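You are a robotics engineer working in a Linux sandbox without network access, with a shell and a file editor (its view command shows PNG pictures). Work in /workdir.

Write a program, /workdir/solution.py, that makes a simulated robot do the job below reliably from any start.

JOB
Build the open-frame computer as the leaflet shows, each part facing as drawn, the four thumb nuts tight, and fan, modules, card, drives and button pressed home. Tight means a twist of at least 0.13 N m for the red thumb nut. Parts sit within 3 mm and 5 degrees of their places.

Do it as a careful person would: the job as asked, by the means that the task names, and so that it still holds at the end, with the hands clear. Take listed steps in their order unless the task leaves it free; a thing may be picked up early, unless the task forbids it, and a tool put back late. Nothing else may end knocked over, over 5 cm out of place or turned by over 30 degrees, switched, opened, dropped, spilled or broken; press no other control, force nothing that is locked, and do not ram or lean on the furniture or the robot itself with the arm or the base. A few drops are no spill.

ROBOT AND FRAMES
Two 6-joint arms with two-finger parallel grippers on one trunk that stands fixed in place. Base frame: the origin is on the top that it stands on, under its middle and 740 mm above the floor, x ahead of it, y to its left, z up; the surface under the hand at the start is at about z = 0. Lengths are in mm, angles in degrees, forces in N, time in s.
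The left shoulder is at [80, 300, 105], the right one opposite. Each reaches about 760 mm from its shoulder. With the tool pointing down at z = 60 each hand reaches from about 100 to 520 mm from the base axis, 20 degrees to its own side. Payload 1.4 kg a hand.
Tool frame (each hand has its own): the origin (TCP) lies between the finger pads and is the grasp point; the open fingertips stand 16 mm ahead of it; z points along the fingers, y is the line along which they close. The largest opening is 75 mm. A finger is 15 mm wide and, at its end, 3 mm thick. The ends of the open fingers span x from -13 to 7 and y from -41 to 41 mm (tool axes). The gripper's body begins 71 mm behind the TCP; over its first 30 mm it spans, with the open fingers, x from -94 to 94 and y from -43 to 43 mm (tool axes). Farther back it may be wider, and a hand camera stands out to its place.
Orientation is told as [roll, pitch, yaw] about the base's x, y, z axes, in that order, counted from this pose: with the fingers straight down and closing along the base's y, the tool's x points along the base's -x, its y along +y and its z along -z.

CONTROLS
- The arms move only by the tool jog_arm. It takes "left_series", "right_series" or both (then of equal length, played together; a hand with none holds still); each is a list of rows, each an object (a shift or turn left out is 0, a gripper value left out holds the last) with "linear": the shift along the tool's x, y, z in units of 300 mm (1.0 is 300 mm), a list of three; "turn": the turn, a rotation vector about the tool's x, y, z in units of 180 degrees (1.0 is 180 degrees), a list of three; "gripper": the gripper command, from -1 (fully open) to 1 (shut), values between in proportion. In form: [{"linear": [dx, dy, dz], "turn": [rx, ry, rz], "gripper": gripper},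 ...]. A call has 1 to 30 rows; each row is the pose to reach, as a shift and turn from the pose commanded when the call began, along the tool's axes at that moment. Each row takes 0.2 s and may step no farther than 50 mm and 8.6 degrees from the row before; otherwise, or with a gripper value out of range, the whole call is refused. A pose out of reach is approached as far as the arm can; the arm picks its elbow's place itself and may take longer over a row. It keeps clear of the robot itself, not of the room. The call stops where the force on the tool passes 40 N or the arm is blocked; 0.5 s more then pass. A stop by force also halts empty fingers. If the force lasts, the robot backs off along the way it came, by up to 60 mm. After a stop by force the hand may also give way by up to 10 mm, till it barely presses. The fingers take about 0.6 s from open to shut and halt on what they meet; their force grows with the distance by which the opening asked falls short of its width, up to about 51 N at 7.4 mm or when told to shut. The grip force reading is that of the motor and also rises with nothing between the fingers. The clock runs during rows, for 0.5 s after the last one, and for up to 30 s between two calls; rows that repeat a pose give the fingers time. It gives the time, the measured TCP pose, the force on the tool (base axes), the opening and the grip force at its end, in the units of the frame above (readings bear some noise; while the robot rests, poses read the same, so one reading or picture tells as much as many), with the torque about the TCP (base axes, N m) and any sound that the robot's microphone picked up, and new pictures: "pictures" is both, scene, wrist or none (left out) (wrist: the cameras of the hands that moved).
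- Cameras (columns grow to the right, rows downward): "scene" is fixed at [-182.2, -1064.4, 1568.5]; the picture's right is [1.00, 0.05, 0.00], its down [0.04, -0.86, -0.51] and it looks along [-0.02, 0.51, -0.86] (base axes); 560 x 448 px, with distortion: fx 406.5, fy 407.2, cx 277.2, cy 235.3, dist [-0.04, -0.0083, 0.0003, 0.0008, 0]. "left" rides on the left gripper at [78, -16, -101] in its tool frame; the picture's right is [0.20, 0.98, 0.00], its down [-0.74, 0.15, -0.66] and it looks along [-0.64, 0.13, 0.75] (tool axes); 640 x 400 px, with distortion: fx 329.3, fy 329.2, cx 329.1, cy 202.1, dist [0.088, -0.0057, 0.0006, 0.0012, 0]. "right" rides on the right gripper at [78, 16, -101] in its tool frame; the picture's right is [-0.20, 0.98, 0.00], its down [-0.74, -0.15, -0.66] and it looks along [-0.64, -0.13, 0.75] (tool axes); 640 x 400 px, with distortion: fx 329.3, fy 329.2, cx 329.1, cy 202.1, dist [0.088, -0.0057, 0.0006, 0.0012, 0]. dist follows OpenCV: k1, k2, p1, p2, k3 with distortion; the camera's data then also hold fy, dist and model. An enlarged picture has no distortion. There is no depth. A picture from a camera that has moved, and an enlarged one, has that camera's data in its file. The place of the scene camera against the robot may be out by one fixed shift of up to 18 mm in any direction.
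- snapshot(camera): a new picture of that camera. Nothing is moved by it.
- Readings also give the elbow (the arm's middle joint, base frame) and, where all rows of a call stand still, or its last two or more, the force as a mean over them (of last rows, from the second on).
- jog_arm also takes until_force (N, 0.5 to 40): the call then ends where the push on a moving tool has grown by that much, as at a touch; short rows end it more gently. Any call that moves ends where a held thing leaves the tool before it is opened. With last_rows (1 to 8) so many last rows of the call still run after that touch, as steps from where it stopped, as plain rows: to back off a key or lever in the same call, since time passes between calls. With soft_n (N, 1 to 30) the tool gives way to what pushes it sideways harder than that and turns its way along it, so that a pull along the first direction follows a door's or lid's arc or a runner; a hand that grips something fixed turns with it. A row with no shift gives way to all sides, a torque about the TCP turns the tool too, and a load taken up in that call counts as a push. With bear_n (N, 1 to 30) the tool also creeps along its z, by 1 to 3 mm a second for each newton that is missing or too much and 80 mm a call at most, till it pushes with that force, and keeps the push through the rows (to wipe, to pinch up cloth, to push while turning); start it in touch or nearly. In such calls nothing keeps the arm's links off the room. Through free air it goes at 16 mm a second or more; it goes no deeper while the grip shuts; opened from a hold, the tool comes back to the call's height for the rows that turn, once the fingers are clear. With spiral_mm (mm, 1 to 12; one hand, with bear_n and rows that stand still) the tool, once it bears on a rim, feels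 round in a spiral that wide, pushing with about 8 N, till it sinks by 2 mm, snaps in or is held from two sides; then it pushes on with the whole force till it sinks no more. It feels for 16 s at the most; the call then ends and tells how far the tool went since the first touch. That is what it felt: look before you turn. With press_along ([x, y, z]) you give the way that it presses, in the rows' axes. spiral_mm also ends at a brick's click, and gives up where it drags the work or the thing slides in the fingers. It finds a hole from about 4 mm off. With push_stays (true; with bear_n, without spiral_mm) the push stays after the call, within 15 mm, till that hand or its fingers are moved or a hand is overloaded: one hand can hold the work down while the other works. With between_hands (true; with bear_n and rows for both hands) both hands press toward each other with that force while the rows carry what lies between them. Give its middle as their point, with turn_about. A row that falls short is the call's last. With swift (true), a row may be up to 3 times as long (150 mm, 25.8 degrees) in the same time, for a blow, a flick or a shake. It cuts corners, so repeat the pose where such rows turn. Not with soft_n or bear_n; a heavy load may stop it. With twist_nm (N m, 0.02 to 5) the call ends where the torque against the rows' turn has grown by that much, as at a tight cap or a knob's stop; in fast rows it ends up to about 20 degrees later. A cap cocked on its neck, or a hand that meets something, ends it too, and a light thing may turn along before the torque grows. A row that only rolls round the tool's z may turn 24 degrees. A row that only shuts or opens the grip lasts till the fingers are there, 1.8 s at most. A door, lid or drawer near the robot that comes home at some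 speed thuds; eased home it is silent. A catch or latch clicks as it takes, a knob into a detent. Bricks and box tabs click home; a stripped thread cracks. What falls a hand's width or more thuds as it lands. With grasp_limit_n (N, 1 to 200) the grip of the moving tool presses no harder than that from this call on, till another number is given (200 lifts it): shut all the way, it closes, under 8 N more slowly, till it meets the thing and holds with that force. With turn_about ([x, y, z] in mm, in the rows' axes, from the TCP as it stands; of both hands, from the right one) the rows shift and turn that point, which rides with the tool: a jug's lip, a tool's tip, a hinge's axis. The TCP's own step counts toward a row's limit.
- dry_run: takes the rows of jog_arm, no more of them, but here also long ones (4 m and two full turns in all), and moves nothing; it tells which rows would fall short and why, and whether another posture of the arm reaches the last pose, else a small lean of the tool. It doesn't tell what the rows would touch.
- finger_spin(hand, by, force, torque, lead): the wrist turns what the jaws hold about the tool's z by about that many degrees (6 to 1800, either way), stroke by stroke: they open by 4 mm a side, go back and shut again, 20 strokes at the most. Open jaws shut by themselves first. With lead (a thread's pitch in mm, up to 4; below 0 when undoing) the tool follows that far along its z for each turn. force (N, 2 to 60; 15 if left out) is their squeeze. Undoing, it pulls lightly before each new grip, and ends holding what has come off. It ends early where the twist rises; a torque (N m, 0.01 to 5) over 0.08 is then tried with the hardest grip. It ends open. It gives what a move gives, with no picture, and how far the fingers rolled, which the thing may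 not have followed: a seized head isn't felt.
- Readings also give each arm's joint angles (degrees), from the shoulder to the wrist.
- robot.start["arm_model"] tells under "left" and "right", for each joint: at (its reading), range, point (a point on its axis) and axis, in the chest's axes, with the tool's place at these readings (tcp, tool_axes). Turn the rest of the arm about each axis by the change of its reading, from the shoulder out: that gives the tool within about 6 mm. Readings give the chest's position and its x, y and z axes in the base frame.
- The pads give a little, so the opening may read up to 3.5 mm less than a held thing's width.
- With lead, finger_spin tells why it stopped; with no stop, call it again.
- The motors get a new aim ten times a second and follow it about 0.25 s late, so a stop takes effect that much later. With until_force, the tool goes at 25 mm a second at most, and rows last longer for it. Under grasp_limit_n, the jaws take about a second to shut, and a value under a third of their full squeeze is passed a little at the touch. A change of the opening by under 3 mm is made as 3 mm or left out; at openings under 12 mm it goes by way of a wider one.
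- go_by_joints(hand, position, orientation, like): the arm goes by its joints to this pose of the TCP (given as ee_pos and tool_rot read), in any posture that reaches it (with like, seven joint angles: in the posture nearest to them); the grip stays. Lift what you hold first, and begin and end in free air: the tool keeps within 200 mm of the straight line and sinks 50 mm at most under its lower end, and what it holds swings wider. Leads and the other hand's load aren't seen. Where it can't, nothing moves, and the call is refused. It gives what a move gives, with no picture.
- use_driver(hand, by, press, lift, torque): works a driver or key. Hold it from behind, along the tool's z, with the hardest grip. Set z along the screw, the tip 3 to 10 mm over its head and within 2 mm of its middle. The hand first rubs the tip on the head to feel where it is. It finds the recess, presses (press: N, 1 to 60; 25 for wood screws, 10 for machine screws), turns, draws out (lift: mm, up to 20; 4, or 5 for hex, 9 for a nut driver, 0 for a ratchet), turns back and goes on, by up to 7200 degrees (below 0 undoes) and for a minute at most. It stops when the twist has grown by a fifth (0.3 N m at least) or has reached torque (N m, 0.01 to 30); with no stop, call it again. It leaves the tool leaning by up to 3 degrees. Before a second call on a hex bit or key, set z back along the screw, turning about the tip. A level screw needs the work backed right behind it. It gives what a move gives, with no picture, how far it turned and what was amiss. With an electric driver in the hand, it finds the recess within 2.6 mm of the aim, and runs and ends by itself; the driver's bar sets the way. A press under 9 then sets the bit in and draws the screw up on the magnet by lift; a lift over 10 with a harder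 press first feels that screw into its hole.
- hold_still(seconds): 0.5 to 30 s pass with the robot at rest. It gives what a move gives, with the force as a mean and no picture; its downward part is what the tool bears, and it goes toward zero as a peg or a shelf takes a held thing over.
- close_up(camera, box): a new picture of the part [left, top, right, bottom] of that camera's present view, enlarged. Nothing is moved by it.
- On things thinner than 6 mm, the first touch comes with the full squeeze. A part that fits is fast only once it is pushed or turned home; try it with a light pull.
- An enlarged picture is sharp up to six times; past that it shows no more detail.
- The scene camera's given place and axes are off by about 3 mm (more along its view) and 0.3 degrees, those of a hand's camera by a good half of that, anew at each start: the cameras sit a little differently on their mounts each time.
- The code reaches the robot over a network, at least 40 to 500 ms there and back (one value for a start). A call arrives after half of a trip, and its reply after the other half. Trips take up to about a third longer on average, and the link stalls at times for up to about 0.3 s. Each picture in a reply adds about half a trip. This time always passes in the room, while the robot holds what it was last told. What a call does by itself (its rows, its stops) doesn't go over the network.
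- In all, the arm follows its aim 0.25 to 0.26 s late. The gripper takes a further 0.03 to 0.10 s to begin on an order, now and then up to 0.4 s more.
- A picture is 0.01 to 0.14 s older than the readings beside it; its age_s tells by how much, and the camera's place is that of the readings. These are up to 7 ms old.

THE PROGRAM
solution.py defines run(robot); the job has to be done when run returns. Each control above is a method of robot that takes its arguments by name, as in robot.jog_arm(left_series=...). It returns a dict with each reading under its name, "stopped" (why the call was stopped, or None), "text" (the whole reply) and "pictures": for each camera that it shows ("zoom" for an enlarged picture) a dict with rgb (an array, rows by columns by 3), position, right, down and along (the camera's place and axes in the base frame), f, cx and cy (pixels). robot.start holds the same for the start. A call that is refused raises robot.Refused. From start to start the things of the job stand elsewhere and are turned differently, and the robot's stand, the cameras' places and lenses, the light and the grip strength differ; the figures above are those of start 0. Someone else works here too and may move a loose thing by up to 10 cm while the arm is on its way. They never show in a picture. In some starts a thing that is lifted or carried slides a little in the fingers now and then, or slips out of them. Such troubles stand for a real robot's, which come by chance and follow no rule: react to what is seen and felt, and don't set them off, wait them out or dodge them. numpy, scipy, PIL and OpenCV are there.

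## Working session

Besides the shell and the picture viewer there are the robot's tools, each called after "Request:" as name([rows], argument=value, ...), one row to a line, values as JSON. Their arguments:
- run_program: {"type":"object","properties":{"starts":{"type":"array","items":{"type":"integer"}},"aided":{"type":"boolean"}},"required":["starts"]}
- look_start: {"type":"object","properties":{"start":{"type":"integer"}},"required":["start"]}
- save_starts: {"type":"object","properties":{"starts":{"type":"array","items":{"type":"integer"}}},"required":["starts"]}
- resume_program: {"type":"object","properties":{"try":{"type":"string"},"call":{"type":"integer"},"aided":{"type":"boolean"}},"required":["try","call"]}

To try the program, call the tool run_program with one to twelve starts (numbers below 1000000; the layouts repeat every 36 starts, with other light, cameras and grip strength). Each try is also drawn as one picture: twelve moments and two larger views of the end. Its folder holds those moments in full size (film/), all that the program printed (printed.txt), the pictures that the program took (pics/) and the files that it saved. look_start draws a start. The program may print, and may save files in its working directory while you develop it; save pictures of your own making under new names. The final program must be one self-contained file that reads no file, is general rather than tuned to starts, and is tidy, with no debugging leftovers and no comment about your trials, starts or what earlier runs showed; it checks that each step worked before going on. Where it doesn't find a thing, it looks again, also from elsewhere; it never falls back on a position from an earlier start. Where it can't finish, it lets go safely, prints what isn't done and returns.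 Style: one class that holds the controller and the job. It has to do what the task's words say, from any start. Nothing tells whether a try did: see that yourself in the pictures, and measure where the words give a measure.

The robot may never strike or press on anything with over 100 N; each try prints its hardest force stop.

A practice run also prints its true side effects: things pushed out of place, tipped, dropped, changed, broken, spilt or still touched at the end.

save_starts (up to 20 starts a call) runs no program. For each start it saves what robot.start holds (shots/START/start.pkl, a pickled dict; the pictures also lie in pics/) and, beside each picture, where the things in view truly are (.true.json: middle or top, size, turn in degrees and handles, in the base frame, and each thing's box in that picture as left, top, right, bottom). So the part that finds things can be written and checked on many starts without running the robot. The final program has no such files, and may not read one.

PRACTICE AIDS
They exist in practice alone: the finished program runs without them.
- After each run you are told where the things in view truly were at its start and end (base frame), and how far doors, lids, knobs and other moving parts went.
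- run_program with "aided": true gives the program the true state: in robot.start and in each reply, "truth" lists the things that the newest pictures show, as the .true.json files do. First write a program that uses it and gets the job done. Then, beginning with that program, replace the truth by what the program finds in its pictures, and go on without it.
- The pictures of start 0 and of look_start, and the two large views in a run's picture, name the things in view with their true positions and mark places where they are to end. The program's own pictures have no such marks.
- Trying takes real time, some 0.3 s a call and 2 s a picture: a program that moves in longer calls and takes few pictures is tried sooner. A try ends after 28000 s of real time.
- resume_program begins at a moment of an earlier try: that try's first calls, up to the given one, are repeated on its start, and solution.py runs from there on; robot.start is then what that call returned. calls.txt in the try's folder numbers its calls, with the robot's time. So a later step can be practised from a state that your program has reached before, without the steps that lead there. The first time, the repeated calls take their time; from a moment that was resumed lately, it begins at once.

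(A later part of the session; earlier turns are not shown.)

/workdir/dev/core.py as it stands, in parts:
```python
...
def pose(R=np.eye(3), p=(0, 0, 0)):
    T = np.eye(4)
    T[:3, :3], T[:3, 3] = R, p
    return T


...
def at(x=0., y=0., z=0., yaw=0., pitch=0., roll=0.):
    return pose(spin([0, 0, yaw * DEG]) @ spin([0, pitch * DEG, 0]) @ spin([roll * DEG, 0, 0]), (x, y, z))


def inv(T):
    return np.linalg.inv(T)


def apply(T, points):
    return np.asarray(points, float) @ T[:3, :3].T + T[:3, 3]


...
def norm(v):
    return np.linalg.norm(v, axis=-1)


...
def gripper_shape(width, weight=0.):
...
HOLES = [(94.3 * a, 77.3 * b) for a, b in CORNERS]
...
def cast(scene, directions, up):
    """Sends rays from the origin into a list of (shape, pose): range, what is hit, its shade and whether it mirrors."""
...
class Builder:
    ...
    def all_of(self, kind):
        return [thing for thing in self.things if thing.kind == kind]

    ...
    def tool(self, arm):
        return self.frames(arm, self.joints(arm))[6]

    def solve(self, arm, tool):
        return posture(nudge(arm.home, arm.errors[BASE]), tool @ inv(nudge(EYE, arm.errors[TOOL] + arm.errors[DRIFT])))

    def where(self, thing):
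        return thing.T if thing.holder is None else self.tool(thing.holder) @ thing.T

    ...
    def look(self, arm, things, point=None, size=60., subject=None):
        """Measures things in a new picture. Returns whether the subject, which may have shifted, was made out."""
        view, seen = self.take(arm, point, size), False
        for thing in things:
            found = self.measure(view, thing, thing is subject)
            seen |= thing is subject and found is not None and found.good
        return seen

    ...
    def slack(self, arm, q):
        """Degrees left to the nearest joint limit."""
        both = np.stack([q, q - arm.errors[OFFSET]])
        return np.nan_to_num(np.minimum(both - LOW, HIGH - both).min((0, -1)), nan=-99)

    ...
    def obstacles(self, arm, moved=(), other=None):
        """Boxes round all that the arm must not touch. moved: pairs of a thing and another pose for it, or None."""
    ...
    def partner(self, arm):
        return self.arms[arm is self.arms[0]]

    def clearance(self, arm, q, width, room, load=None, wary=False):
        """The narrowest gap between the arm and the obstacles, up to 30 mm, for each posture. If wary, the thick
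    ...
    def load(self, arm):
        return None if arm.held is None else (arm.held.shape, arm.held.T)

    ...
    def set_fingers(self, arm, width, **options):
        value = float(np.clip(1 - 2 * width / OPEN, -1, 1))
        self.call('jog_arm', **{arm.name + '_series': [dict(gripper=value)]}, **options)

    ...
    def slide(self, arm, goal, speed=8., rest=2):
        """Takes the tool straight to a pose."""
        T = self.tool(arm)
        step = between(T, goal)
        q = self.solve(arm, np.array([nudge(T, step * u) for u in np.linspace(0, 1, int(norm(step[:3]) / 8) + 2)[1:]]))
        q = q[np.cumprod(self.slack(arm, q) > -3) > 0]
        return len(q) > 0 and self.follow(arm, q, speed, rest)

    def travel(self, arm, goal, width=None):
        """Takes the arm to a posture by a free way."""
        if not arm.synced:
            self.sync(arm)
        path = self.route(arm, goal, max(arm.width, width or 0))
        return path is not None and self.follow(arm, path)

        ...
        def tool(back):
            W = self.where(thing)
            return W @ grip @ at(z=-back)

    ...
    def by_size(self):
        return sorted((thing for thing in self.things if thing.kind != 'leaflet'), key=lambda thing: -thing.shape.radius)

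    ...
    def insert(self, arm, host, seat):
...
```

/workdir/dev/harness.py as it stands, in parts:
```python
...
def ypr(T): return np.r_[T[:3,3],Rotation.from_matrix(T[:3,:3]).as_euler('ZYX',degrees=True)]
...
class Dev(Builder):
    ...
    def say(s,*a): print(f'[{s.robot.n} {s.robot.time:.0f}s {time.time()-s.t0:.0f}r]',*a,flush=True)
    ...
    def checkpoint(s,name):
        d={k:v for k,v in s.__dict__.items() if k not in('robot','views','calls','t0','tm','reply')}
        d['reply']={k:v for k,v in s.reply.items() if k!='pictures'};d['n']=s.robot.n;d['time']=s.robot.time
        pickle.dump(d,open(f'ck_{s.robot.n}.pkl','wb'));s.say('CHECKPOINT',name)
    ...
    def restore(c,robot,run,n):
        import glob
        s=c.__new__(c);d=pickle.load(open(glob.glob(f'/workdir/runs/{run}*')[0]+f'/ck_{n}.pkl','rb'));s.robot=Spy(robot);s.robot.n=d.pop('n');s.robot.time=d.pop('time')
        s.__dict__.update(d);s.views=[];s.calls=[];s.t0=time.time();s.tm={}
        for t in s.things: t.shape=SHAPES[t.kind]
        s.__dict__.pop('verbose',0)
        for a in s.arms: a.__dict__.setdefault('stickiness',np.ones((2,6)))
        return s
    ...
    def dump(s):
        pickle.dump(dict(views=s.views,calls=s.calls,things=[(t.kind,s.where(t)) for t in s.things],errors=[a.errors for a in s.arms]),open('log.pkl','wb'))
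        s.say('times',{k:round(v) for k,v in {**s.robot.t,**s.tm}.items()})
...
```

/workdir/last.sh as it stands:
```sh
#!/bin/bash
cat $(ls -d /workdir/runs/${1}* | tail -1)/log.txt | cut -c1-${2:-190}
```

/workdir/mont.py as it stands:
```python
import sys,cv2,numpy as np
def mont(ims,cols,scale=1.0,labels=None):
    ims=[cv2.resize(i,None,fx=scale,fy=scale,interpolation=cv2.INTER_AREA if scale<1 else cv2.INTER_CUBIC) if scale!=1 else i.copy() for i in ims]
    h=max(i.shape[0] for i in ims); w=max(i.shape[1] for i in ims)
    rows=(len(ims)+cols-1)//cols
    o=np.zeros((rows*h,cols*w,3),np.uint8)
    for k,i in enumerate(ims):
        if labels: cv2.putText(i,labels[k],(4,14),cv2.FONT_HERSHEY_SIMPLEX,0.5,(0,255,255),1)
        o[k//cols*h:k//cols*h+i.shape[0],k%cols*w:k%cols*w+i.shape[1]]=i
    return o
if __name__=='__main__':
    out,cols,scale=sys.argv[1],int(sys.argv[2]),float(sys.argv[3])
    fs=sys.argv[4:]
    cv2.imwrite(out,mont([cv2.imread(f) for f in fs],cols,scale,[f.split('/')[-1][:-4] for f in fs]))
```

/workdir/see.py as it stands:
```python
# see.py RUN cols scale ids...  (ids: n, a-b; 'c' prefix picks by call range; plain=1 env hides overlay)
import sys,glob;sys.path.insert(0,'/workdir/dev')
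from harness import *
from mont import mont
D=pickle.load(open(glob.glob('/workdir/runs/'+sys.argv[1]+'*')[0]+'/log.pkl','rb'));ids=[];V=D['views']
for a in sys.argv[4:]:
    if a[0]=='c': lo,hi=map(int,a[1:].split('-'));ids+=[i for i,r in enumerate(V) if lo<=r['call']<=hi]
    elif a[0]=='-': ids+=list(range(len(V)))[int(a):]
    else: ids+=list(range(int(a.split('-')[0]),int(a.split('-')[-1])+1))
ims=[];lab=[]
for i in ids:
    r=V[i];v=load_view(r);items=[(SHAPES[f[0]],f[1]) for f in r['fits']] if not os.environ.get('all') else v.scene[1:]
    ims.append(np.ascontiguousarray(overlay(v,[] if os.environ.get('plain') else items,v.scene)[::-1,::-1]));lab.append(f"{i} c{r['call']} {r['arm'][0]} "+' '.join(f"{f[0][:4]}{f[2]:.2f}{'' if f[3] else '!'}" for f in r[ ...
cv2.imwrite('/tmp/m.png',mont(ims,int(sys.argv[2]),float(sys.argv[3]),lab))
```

```bash
cd /workdir; ls runs; ./last.sh 020 220; ./last.sh 019 220; ls runs/020*; cat runs/020*/calls.txt | tail -20; python - <<'E'
import pickle,glob
D=pickle.load(open(glob.glob('runs/020*')[0]+'/log.pkl','rb'))
for t in D['views'][1]['truth']: print(t)
E
```

```text
002_start1
004_start0
005_start25
006_start4
007_start0
007_start26
007_start36
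008_start21
009_start21
010_start21
011_start16
011_start2
011_start21
011_start5
012_start21
013_start21
014_start21
015_start21
016_start21
017_start21
018_start21
019_start21
020_start21
[278 454s 1r] sweep 0 [ 0.69 -0.38 -0.41 -0.51  0.2  -0.06] F [2.0, -0.8, 5.3] [0.03, 0.05, 0.02] [ 0.27  0.06  0.73 -1.26  0.13  0.39] 16.8 -33.274882342070114
[279 454s 1r] [-94.29 -78.08   9.11  92.21   1.57   0.4 ] [array([ 39.39, 132.83, -34.05,  51.86,  -0.26,  -0.15]), array([311.63,  80.62, -32.84,  14.86,  -0.29,   0.04]), array([-93.81, -78.44,  10.9 ,  92.86,  -0.1 , 
[280 457s 3r] sweep 60.0 [ 1.01 -1.15 -1.3  -0.2   0.03 -0.66] F [2.3, -2.3, 6.0] [0.02, -0.08, 0.05] [-0.38 -0.19  1.22 -0.97 -0.46  1.39] 16.8 15.677301202636635
[281 457s 4r] [-94.19 -78.81   9.63  32.91   1.56   0.1 ] [array([ 39.39, 132.84, -34.11,  51.88,  -0.25,  -0.14]), array([311.65,  80.71, -32.96,  14.88,  -0.28,   0.03]), array([-94.73, -78.43,  10.88,  32.88,  -0.28, 
[282 460s 6r] sweep 130.0 [ 2.11 -1.7  -1.6  -0.39  0.13 -0.83] F [1.4, -1.2, 6.4] [-0.04, -0.04, 0.07] [-0.6   0.33  1.18  0.25 -1.23  1.3 ] 16.8 77.49578402314503
[283 460s 6r] [-95.74 -78.34   9.79 -36.83   1.87   0.3 ] [array([ 39.32, 132.86, -34.1 ,  51.92,  -0.25,  -0.07]), array([311.61,  80.95, -33.23,  14.92,  -0.24,   0.09]), array([-96.56, -77.47,  10.85, -36.08,  -0.08, 
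[284 462s 7r] sweep 130 [ 0.15 -1.76 -1.3  -0.19  0.39 -0.12] F [0.1, 1.2, 0.2] [-0.04, 0.03, -0.06] [ 0.29  0.42 -0.3  -0.26 -0.37  0.45] 16.8 77.88635624363737
[285 462s 8r] [-94.98 -78.9    9.35 -37.63   1.88   0.31] [array([ 39.33, 132.87, -34.07,  51.91,  -0.27,  -0.09]), array([311.62,  80.89, -33.1 ,  14.91,  -0.27,   0.1 ]), array([-96.62, -77.44,  10.78, -37.09,  -0.09, 
    v4 nut score 0.07 n 124 step [-0.03 -0.44 -0.17 -0.4  -1.31  0.  ] BAD
[287 463s 9r] [-96.49 -77.73   9.27 -37.27   1.8    0.26] [array([ 39.31, 132.86, -34.12,  51.91,  -0.24,  -0.09]), array([311.6 ,  80.91, -33.22,  14.91,  -0.25,   0.08]), array([-100.54,  -76.29,    5.84,  -14.09,   -0
[288 470s 11r] sweep -60.0 [-0.14  0.19 -2.13  0.42 -0.08  0.66] F [2.5, -1.7, 1.1] [-0.01, -0.04, -0.04] [ 0.19 -0.34  0.82  0.55 -0.07 -1.47] 29.8 -85.4111686050667
    v5 nut score 0.03 n 154 step [ 0.3   0.65 -0.22 -0.5   0.7   0.  ] BAD
[289 470s 12r] [-96.54 -77.71   9.11 -37.28   1.8    0.3 ] [array([ 39.3 , 132.88, -34.12,  51.91,  -0.28,  -0.09]), array([311.58,  80.91, -33.12,  14.91,  -0.28,   0.1 ]), array([-106.11, -149.99,  -37.55, -165.09,    
[291 479s 13r] sweep 130.0 [ 0.93 -0.52 -2.16 -0.09  0.2  -0.49] F [1.1, -1.7, 2.0] [0.02, -0.09, 0.01] [-0.38 -0.67  0.91  0.39 -0.26  1.24] 0.0 77.74783943437637
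    v6 nut score 0.04 n 123 step [-0.12 -0.02  0.59  0.15 -0.57 -0.01] BAD
[293 480s 14r] [-96.5  -77.75   9.15 -37.26   1.82   0.28] [array([ 39.24, 132.89, -34.15,  51.93,  -0.26,  -0.06]), array([311.54,  81.01, -33.3 ,  14.93,  -0.25,   0.1 ]), array([-106.07, -150.03,  -37.5 , -165.07,    
[294 486s 15r] sweep -60.0 [ 0.76 -1.   -0.47  0.19 -0.01  0.94] F [1.6, -2.0, 0.7] [0.0, -0.01, -0.05] [ 0.5  -0.87  0.91  0.76 -0.06 -1.36] 30.0 -85.3936630990471
    v7 nut score 0.07 n 155 step [ 1.1   0.68 -3.58 -0.58  0.95  0.02] BAD
[295 486s 16r] [-96.56 -77.73   9.09 -37.26   1.83   0.3 ] [array([ 39.2 , 132.91, -34.14,  51.92,  -0.28,  -0.06]), array([311.5 ,  81.02, -33.27,  14.92,  -0.26,   0.12]), array([-106.13, -150.  ,  -37.58, -165.08,    
[297 496s 17r] sweep 130.0 [ 1.05  0.54 -0.53  0.04  0.24 -0.41] F [2.6, -1.0, 2.1] [-0.03, -0.02, 0.03] [-0.37 -1.06  0.95  0.61 -0.27  1.21] 0.1 77.96138930124764
    v8 nut score 0.04 n 125 step [-0.07 -0.12 -0.8   0.06 -0.   -0.  ] BAD
[299 496s 18r] [-96.51 -77.77   9.15 -37.24   1.84   0.27] [array([ 39.18, 132.91, -34.19,  51.94,  -0.25,  -0.05]), array([311.49,  81.08, -33.42,  14.94,  -0.23,   0.11]), array([-106.08, -150.04,  -37.51, -165.06,    
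[300 503s 20r] sweep -60.0 [-0.82 -0.9  -1.28  0.28  0.05  0.61] F [1.0, -1.9, 1.0] [0.02, -0.04, -0.02] [ 0.05 -0.71  0.99  0.6  -0.05 -1.65] 30.1 -85.23301089047486
    v9 nut score 0.06 n 157 step [ 0.81  0.2  -4.25 -0.24  0.79  0.02] BAD
[301 503s 20r] [-96.54 -77.75   9.06 -37.24   1.84   0.29] [array([ 39.16, 132.93, -34.19,  51.94,  -0.27,  -0.05]), array([311.47,  81.1 , -33.37,  14.94,  -0.25,   0.12]), array([-106.1 , -150.02,  -37.61, -165.06,    
[303 512s 22r] sweep 130.0 [ 1.73 -0.19 -0.77  0.07  0.16 -0.69] F [1.7, -1.2, 1.5] [-0.02, -0.03, 0.02] [-0.58 -0.94  0.85  0.58 -0.22  1.21] 0.0 77.98397825623282
    v10 nut score 0.04 n 123 step [-0.17  0.07  0.59 -0.1  -0.45 -0.01] BAD
[305 513s 23r] [-96.51 -77.78   9.12 -37.23   1.85   0.28] [array([ 39.13, 132.92, -34.2 ,  51.95,  -0.25,  -0.04]), array([311.46,  81.15, -33.48,  14.95,  -0.22,   0.12]), array([-106.07, -150.06,  -37.54, -165.05,    
[306 520s 24r] sweep -60.0 [-2.31  0.13 -0.84  0.38  0.01  0.52] F [2.6, -1.6, -0.1] [-0.01, -0.04, -0.03] [-0.27 -0.47  0.79  0.61 -0.04 -1.94] 30.0 -84.90159333592055
    v11 nut score 0.06 n 158 step [ 0.75 -0.03 -4.23  0.04  1.04  0.01] BAD
[307 520s 25r] [-96.51 -77.78   9.05 -37.23   1.85   0.29] [array([ 39.14, 132.94, -34.22,  51.95,  -0.27,  -0.04]), array([311.46,  81.17, -33.45,  14.95,  -0.24,   0.13]), array([-106.06, -150.05,  -37.62, -165.05,    
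[309 529s 26r] sweep 130.0 [ 1.51  0.2  -1.54 -0.25  0.09 -0.59] F [2.4, -0.9, 0.8] [-0.03, -0.02, 0.03] [-0.64 -0.64  0.78  0.67 -0.22  1.  ] 0.0 78.06654857140545
    v12 nut score 0.06 n 122 step [-0.78  1.16 -2.85  0.87  1.98 -0.05] BAD
[311 530s 27r] [-96.48 -77.8    9.09 -37.22   1.85   0.27] [array([ 39.12, 132.93, -34.25,  51.96,  -0.25,  -0.03]), array([311.45,  81.2 , -33.55,  14.96,  -0.22,   0.12]), array([-106.04, -150.07,  -37.57, -165.04,    
[312 537s 28r] sweep -60.0 [ 1.18 -0.68  0.28  0.37  0.12  0.44] F [2.7, -0.7, 0.8] [-0.01, -0.04, -0.06] [ 0.45 -0.59  0.57  0.94  0.04 -1.04] 30.0 -85.79451561976617
    v13 nut score 0.06 n 155 step [ 0.7   0.41 -5.54  0.77  0.01  0.  ] BAD
[313 537s 29r] [-96.51 -77.78   9.04 -37.23   1.85   0.28] [array([ 39.11, 132.95, -34.25,  51.96,  -0.26,  -0.03]), array([311.44,  81.2 , -33.53,  14.96,  -0.23,   0.13]), array([-106.06, -150.05,  -37.64, -165.04,    
[315 546s 30r] sweep 130.0 [ 2.6   0.43 -2.   -0.01 -0.01 -0.54] F [2.1, -0.4, 1.2] [0.01, -0.06, 0.0] [-0.87 -0.85  1.11  0.34 -0.06  0.71] 0.4 78.56857475069721
    v14 nut score 0.04 n 124 step [-0.11 -0.14 -0.97  0.76  0.13  0.  ] BAD
[317 547s 31r] [-96.49 -77.79   9.08 -37.22   1.86   0.27] [array([ 39.1 , 132.94, -34.28,  51.96,  -0.24,  -0.03]), array([311.43,  81.22, -33.61,  14.96,  -0.21,   0.12]), array([-106.05, -150.07,  -37.58, -165.04,    
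[317 547s 31r] CHECKPOINT nut
[317 547s 31r] times {'jog_arm': 21, 'close_up': 6, 'fit': 4}
[250 414s 0r] PLAN nut [(inf, 0, 'left'), (inf, 0, 'left'), (1.16, 7, 'left'), (0.9, 0, 'left')] 0.2 [-0.   0.  23.5  0.  -0.   0. ]
[257 427s 4r]    settle 1 1 [ 0.3   2.01 -0.43  0.05  0.1  -0.13] -> [ 0.34  1.76 -0.37  0.19 -0.24  0.11]
[261 432s 6r]    settle 2 2 [-0.28 -0.84 -2.99  0.32 -0.15 -0.2 ] -> [ 0.53  0.24 -1.36  0.01 -0.3   0.5 ]
[264 435s 7r] picked [ 0.38 -0.12 -1.76 -0.   -1.33  0.08] 16.8
    v4 module_stand score 0.24 n 21 step [-0.03 -0.01  0.09  0.01  0.01  0.  ] BAD
[268 444s 11r]   hover nut [ 0.21 -1.25  6.03 -0.41 -0.11 -0.14] F [0.2, -0.3, 0.1] w 16.8 v5
[271 446s 12r]    settle 2 2 [ 0.4  -1.04  6.04 -0.53 -0.03 -0.17] -> [ 1.37 -1.27  6.1  -0.43 -0.16  2.49]
[272 446s 13r]   settled nut [ 1.64 -1.11  4.4  -0.55 -0.11  2.42] F [1.4, 0.3, -0.1] w 16.8 v7
[273 449s 14r]   dipped nut [-1.   -0.02 -3.11  1.07  2.43  2.31] F [-1.6, 0.2, 5.8] w 16.8 v7
[274 449s 14r]   seen nut [-0.9  -0.13 -3.22  1.    2.43  2.32] F [-1.6, 0.2, 5.8] w 16.8 v8
[275 451s 15r]   pressed nut [-0.71  0.4  -0.18  1.    2.44  2.46] F [-1.5, 0.1, 8.1] w 16.8 v8
[277 452s 17r]   seen nut [-0.94 -0.13 -0.3   0.97  2.5   2.29] F [-1.3, 0.7, 6.1] w 16.8 v9
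[277 452s 17r] truth [array([-92.79, -78.48,  10.96,  92.87,  -0.06,  -0.26])]
[277 452s 17r] CHECKPOINT nut
[-26.17  -5.31  32.54  65.9    0.56 -33.31]
  STOP 278 finger_spin the grip shut on nothing
  # 278 fingers rolled: 140.0
  # 278 strokes: 2
time: 473.5
left_ee_pos: [227.5, 190.1, 67.7]
left_tool_rot: [3.1, 1.1, 50.7]
left_force: [0.3, 0.8, 1.2]
left_mean force: [0.3, -0.11, 0.9]
left_ft_torque: [-0.01, 0.01, -0.03]
left_gripper_width: 0.0
left_grip_force: 30.5
left_joint angles: [21.2, -9.1, 0.0, 126.4, 66.1, 89.9, 71.9]
left_elbow: [40.0, 308.1, 366.1]
right_ee_pos: [232.5, -472.3, 249.1]
right_tool_rot: [0.1, -27.7, -47.4]
right_force: [0.3, -1.4, 1.2]
right_mean force: [0.06, -0.21, 0.03]
right_ft_torque: [0.02, -0.01, 0.01]
right_gripper_width: 28.8
right_grip_force: 0.1
right_joint angles: [-44.6, -15.3, 0.0, 90.0, 77.6, 91.1, 2.4]
right_elbow: [25.1, -265.1, 359.9]
chest position: [0.1, 0.2, 105.0]
chest axes: [[1.0, 0.0, 0.0], [0.0, 1.0, 0.0], [0.0, 0.0, 1.0]]
fingers rolled: 140.0
strokes: 2
stopped: the grip shut on nothing
    v10 nut score 0.14 n 63 step [-0.11 -0.32 -0.67 -1.37 -0.37  0.  ] BAD
[279 474s 23r] [-94.21 -78.25   8.95  92.31   2.45   1.02] [ 3.28 -6.4  23.52 43.56 -0.25 -1.06] [array([-143.06,  -62.51,  -37.28, -135.14,    0.25,    0.11])]
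[-21.05  -9.22  36.44  66.12  -0.17 -71.73]
  STOP 280 finger_spin the jaws are shut, and hold nothing
  # 280 fingers rolled: 0.0
  # 280 strokes: 0
time: 475.9
left_ee_pos: [227.4, 190.1, 67.6]
left_tool_rot: [3.2, 1.2, 50.7]
left_force: [0.3, -0.6, 0.9]
left_mean force: [0.33, -0.16, 1.0]
left_ft_torque: [-0.03, 0.02, 0.01]
left_gripper_width: 0.0
left_grip_force: 30.2
left_joint angles: [21.2, -9.1, 0.0, 126.4, 66.1, 89.9, 71.9]
left_elbow: [40.0, 308.1, 366.1]
right_ee_pos: [232.5, -472.3, 249.1]
right_tool_rot: [0.1, -27.7, -47.4]
right_force: [0.6, -0.7, -0.2]
right_mean force: [-0.18, -0.03, 0.03]
right_ft_torque: [0.02, -0.02, 0.01]
right_gripper_width: 28.8
right_grip_force: 0.0
right_joint angles: [-44.6, -15.3, 0.0, 90.0, 77.6, 91.1, 2.4]
right_elbow: [25.1, -265.1, 359.9]
chest position: [0.1, 0.2, 105.0]
chest axes: [[1.0, 0.0, 0.0], [0.0, 1.0, 0.0], [0.0, 0.0, 1.0]]
fingers rolled: 0.0
strokes: 0
stopped: the jaws are shut, and hold nothing
    v11 nut score 0.18 n 54 step [-0.68  0.19  6.2  -0.56 -0.23  0.01] BAD
[281 476s 24r] [-94.22 -78.25   8.92  92.3    2.43   1.02] [ 3.17 -6.24 23.22 43.54 -0.3  -1.06] [array([-143.07,  -62.49,  -37.31, -135.14,    0.27,    0.1 ])]
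[-21.04  -9.23  36.49  66.1   -0.17 -71.72]
  STOP 282 finger_spin the jaws are shut, and hold nothing
  # 282 fingers rolled: 0.0
  # 282 strokes: 0
time: 478.3
left_ee_pos: [227.2, 190.2, 67.5]
left_tool_rot: [3.2, 1.2, 50.7]
left_force: [-0.2, 0.7, 0.8]
left_mean force: [0.35, -0.16, 0.97]
left_ft_torque: [0.01, 0.02, 0.01]
left_gripper_width: 0.0
left_grip_force: 30.9
left_joint angles: [21.2, -9.1, 0.0, 126.4, 66.1, 89.9, 71.9]
left_elbow: [40.0, 308.1, 366.1]
right_ee_pos: [232.5, -472.3, 249.1]
right_tool_rot: [0.1, -27.7, -47.4]
right_force: [-0.6, 0.4, 0.0]
right_mean force: [-0.29, -0.02, 0.01]
right_ft_torque: [0.02, 0.02, -0.01]
right_gripper_width: 28.8
right_grip_force: 0.0
right_joint angles: [-44.6, -15.3, 0.0, 90.0, 77.6, 91.1, 2.4]
right_elbow: [25.1, -265.1, 359.9]
chest position: [0.1, 0.2, 105.0]
chest axes: [[1.0, 0.0, 0.0], [0.0, 1.0, 0.0], [0.0, 0.0, 1.0]]
fingers rolled: 0.0
strokes: 0
stopped: the jaws are shut, and hold nothing
    v12 nut score 0.23 n 48 step [ 0.44 -0.01  8.87 -0.66  0.1  -0.01] BAD
[283 478s 26r] [-94.23 -78.24   8.89  92.3    2.42   1.02] [ 3.11 -6.18 23.05 43.52 -0.33 -1.04] [array([-143.08,  -62.47,  -37.33, -135.14,    0.28,    0.09])]
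[-21.04  -9.2   36.5   66.1   -0.17 -71.72]
  STOP 284 finger_spin the jaws are shut, and hold nothing
  # 284 fingers rolled: 0.0
  # 284 strokes: 0
time: 480.7
left_ee_pos: [227.1, 190.2, 67.4]
left_tool_rot: [3.2, 1.2, 50.7]
left_force: [0.3, -0.5, 0.7]
left_mean force: [0.32, -0.16, 0.56]
left_ft_torque: [-0.01, 0.01, 0.01]
left_gripper_width: 0.0
left_grip_force: 30.5
left_joint angles: [21.2, -9.1, 0.0, 126.4, 66.1, 89.9, 71.9]
left_elbow: [40.0, 308.1, 366.1]
right_ee_pos: [232.5, -472.3, 249.1]
right_tool_rot: [0.1, -27.7, -47.4]
right_force: [0.0, -0.8, -0.6]
right_mean force: [-0.09, -0.02, -0.06]
right_ft_torque: [-0.02, 0.02, -0.01]
right_gripper_width: 28.8
right_grip_force: 0.1
right_joint angles: [-44.6, -15.3, 0.0, 90.0, 77.6, 91.1, 2.4]
right_elbow: [25.1, -265.1, 359.9]
chest position: [0.1, 0.2, 105.0]
chest axes: [[1.0, 0.0, 0.0], [0.0, 1.0, 0.0], [0.0, 0.0, 1.0]]
fingers rolled: 0.0
strokes: 0
stopped: the jaws are shut, and hold nothing
    v13 nut score 0.18 n 56 step [-0.89 -0.05  6.5  -0.09 -0.28  0.01] BAD
[285 481s 27r] [-94.24 -78.24   8.86  92.3    2.4    1.02] [ 2.92 -6.12 22.89 43.48 -0.35 -1.02] [array([-143.09,  -62.45,  -37.35, -135.14,    0.29,    0.07])]
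[285 481s 27r] times {'jog_arm': 10, 'snapshot': 1, 'close_up': 5, 'finger_spin': 7, 'route': 0, 'fit': 2}
calls.txt
ck_317.pkl
film
film.png
log.pkl
log.txt
pics
printed.txt
solution.py
298 496.4 s jog_arm
299 496.5 s close_up
300 503.3 s jog_arm
301 503.3 s close_up
302 505.9 s jog_arm
303 512.3 s jog_arm
304 513.2 s jog_arm
305 513.3 s close_up
306 520.1 s jog_arm
307 520.1 s close_up
308 522.7 s jog_arm
309 529.1 s jog_arm
310 530.0 s jog_arm
311 530.1 s close_up
312 536.9 s jog_arm
313 536.9 s close_up
314 539.5 s jog_arm
315 545.7 s jog_arm
316 546.7 s jog_arm
317 546.7 s close_up
{'name': 'open frame', 'centre': [304.0, 52.0, 23.0], 'size': [336.0, 196.0, 46.0], 'yaw': -88.0, 'tilt': 0, 'foot_top_z': [0.0, 46.0]}
{'name': 'green motherboard', 'centre': [302.0, 104.0, 48.0], 'size': [203.0, 170.0, 32.0], 'yaw': -88.0, 'tilt': 0, 'foot_top_z': [32.0, 64.0]}
{'name': 'white spacer', 'centre': [222.0, 196.0, 24.0], 'size': [13.0, 13.0, 16.0], 'yaw': -130.0, 'tilt': 0, 'foot_top_z': [16.0, 32.0]}
{'name': 'heat sink', 'centre': [179.0, -282.0, 18.0], 'size': [128.0, 56.0, 35.0], 'yaw': 96.0, 'tilt': 0, 'foot_top_z': [0.0, 35.0]}
{'name': 'red thumb nut', 'centre': [435.0, 70.0, 10.0], 'size': [18.0, 18.0, 20.0], 'yaw': -36.0, 'tilt': 0, 'foot_top_z': [0.0, 20.0]}
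{'name': 'red thumb nut', 'centre': [393.0, -204.0, 10.0], 'size': [18.0, 18.0, 20.0], 'yaw': -73.0, 'tilt': 0, 'foot_top_z': [0.0, 20.0]}
{'name': 'red thumb nut', 'centre': [219.0, 196.0, 56.0], 'size': [18.0, 18.0, 20.0], 'yaw': -55.0, 'tilt': 1, 'foot_top_z': [46.0, 66.0]}
{'name': 'red thumb nut', 'centre': [389.0, -319.0, 10.0], 'size': [18.0, 18.0, 20.0], 'yaw': -37.0, 'tilt': 0, 'foot_top_z': [0.0, 20.0]}
{'name': 'heat sink fan', 'centre': [272.0, 607.0, 8.0], 'size': [56.0, 56.0, 15.0], 'yaw': 88.0, 'tilt': 0, 'foot_top_z': [0.0, 15.0]}
{'name': 'ram module', 'centre': [529.0, 335.0, 21.0], 'size': [133.0, 7.0, 34.0], 'yaw': -121.0, 'tilt': 4, 'foot_top_z': [4.0, 38.0]}
{'name': 'ram module', 'centre': [562.0, 315.0, 21.0], 'size': [133.0, 7.0, 34.0], 'yaw': -121.0, 'tilt': 4, 'foot_top_z': [4.0, 38.0]}
{'name': 'graphics card', 'centre': [280.0, -466.0, 42.0], 'size': [18.0, 144.0, 76.0], 'yaw': -117.0, 'tilt': 2, 'foot_top_z': [4.0, 80.0]}
{'name': 'solid-state drive', 'centre': [409.0, 527.0, 54.0], 'size': [7.0, 70.0, 100.0], 'yaw': -111.0, 'tilt': 0, 'foot_top_z': [4.0, 104.0]}
{'name': 'solid-state drive', 'centre': [423.0, 565.0, 54.0], 'size': [7.0, 70.0, 100.0], 'yaw': -111.0, 'tilt': 0, 'foot_top_z': [4.0, 104.0]}
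{'name': 'start button', 'centre': [483.0, -120.0, 12.0], 'size': [27.0, 27.0, 24.0], 'yaw': 91.0, 'tilt': 0, 'foot_top_z': [0.0, 24.0]}
{'name': 'motherboard rest', 'centre': [305.0, 353.0, 10.0], 'size': [136.0, 140.0, 20.0], 'yaw': -89.0, 'tilt': 0, 'foot_top_z': [0.0, 20.0]}
```

```bash
cd /workdir; cat > solution.py <<'E'
import sys; sys.path.insert(0,'/workdir/dev')
from harness import *
def watch(b,arm,point,elev=(6,14),dist=(160,330)):
    best=[];room=b.obstacles(arm)
    for _ in range(3000):
        az,el,d,roll=b.rng.uniform([-180,elev[0],dist[0],-30],[180,elev[1],dist[1],30])
        C=pose(p=point)@at(yaw=az)@at(pitch=-el)@at(d)@at(pitch=-90)@at(yaw=90+roll+b.rng.choice([0,180]))@at(pitch=b.rng.uniform(-25,25),roll=b.rng.uniform(-18,18))
        q=b.solve(arm,C@inv(arm.mount))
        if b.slack(arm,q)>6 and b.clearance(arm,q,0,room)[0]>15:
            sc=[(t.shape,inv(C)@b.where(t)) for t in b.things]+[(gripper_shape(0),inv(arm.mount))]+[(gripper_shape(b.partner(arm).width),inv(C)@b.tool(b.partner(arm)))]
            P=apply(inv(C),point+np.array([[0,0,-6],[0,0,0],[0,0,8]]));r=cast(sc,P/norm(P)[:,None],np.array([0,0,1.]))[0]
            if (r>norm(P)-11).all(): best.append((d+8*el,q))
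    best.sort(key=lambda x:x[0]);b.say('views',len(best));return best[0][1]
def run(robot):
    b=Dev.restore(robot,'019_start21',277);b.cheat=True;b.verbose=1
    try:
        fr=b.all_of('frame')[0];bo=b.all_of('board')[0];arm,other=b.arms;t=arm.held
        P=apply(bo.T,(*HOLES[0],11))
        b.set_fingers(other,0)
        b.travel(other,watch(b,other,P))
        b.look(other,b.by_size())
        b.look(other,[fr,bo,t],P,70)
        b.look(other,[fr,bo,t],P,30)
        b.say(ypr(inv(bo.T)@b.where(t)),ypr(inv(fr.T)@bo.T),ypr(fr.T))
        b.checkpoint('watch')
        b.slide(arm,at(z=8)@b.tool(arm),4)
        b.look(other,[fr,bo,t],P,30);b.look(arm,[fr,bo,t],P,50)
    finally: b.dump()
E
```

```text
(no output)
```

Request:
resume_program(try="019_start21", call=277, aided=true)

```text
start 21: the program ran to its end; ended at 470 s after 9 calls; force stops 0; side effects: oc nut2 is still touched; picture: runs/021_start21/film.png
truly, at the start (base frame, mm): open frame middle [304.0, 52.0, 23.0], turned -88.0 degrees; green motherboard middle [305.0, 353.0, 36.0], turned -89.0 degrees; white spacer middle [496.0, -165.0, 8.0], turned 57.0 degrees; white spacer middle [415.0, -162.0, 8.0], turned 138.0 degrees; red thumb nut middle [393.0, -204.0, 10.0], turned -73.0 degrees; red thumb nut middle [389.0, -319.0, 10.0], turned -37.0 degrees; heat sink fan middle [272.0, 607.0, 8.0], turned 88.0 degrees; ram module middle [529.0, 335.0, 21.0], turned -121.0 degrees; ram module middle [562.0, 315.0, 21.0], turned -121.0 degrees; graphics card middle [280.0, -466.0, 42.0], turned -117.0 degrees; solid-state drive middle [409.0, 527.0, 54.0], turned -111.0 degrees; solid-state drive middle [423.0, 565.0, 54.0], turned -111.0 degrees; start button middle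 [483.0, -120.0, 12.0], turned 91.0 degrees; module stand middle [546.0, 325.0, 5.0], turned -121.0 degrees; card stand middle [283.0, -469.0, 8.0], turned -117.0 degrees; drive stand middle [416.0, 546.0, 11.0], turned -111.0 degrees
truly, at the end (base frame, mm): open frame middle [304.0, 52.0, 23.0], turned -88.0 degrees; green motherboard middle [302.0, 104.0, 48.0], turned -88.0 degrees; white spacer middle [382.0, 206.0, 24.0], turned 76.0 degrees; white spacer middle [228.0, 8.0, 24.0], turned -177.0 degrees; white spacer middle [222.0, 196.0, 24.0], turned -130.0 degrees; heat sink middle [179.0, -282.0, 18.0], turned 96.0 degrees; red thumb nut middle [217.0, 195.0, 64.0], turned 5.0 degrees; heat sink fan middle [272.0, 607.0, 8.0], turned 88.0 degrees; ram module middle [529.0, 335.0, 21.0], turned -121.0 degrees; ram module middle [562.0, 315.0, 21.0], turned -121.0 degrees; graphics card middle [280.0, -466.0, 42.0], turned -117.0 degrees; solid-state drive middle [409.0, 527.0, 54.0], turned -111.0 degrees; solid-state drive middle [423.0, 565.0, 54.0], turned -111.0 degrees; start button middle [483.0, -120.0, 12.0], turned 91.0 degrees; motherboard rest middle [305.0, 353.0, 10.0], turned -89.0 degrees; module stand middle [546.0, 325.0, 5.0], turned -121.0 degrees
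```

```bash
cd /workdir; ./last.sh 021 220; python see.py 021 2 1.2 0-4
```

```text
[278 453s 4r] views 6
    v0 nut score 0.20 n 67 step [-0.33  0.26  0.75 -0.24  0.1  -0.04] BAD
    v1 nut score 0.16 n 149 step [-0.72  0.52  0.84 -0.07 -0.   -0.03] BAD
    v2 nut score 0.16 n 123 step [-0.71  0.5   0.86 -0.09  0.03 -0.02] BAD
[283 467s 14r] [-94.01 -78.44   9.33  92.37   2.67   1.18] [-52.46  -0.81  18.83   0.27   0.31   0.02] [303.26  51.73  15.29 -88.2   -0.05   0.08]
[283 467s 14r] CHECKPOINT watch
    v3 nut score 0.21 n 85 step [-0.68  0.16 -0.01 -0.53 -0.51 -0.  ] BAD
[286 470s 16r] times {'jog_arm': 8, 'snapshot': 1, 'close_up': 2, 'route': 0, 'fit': 1}
```

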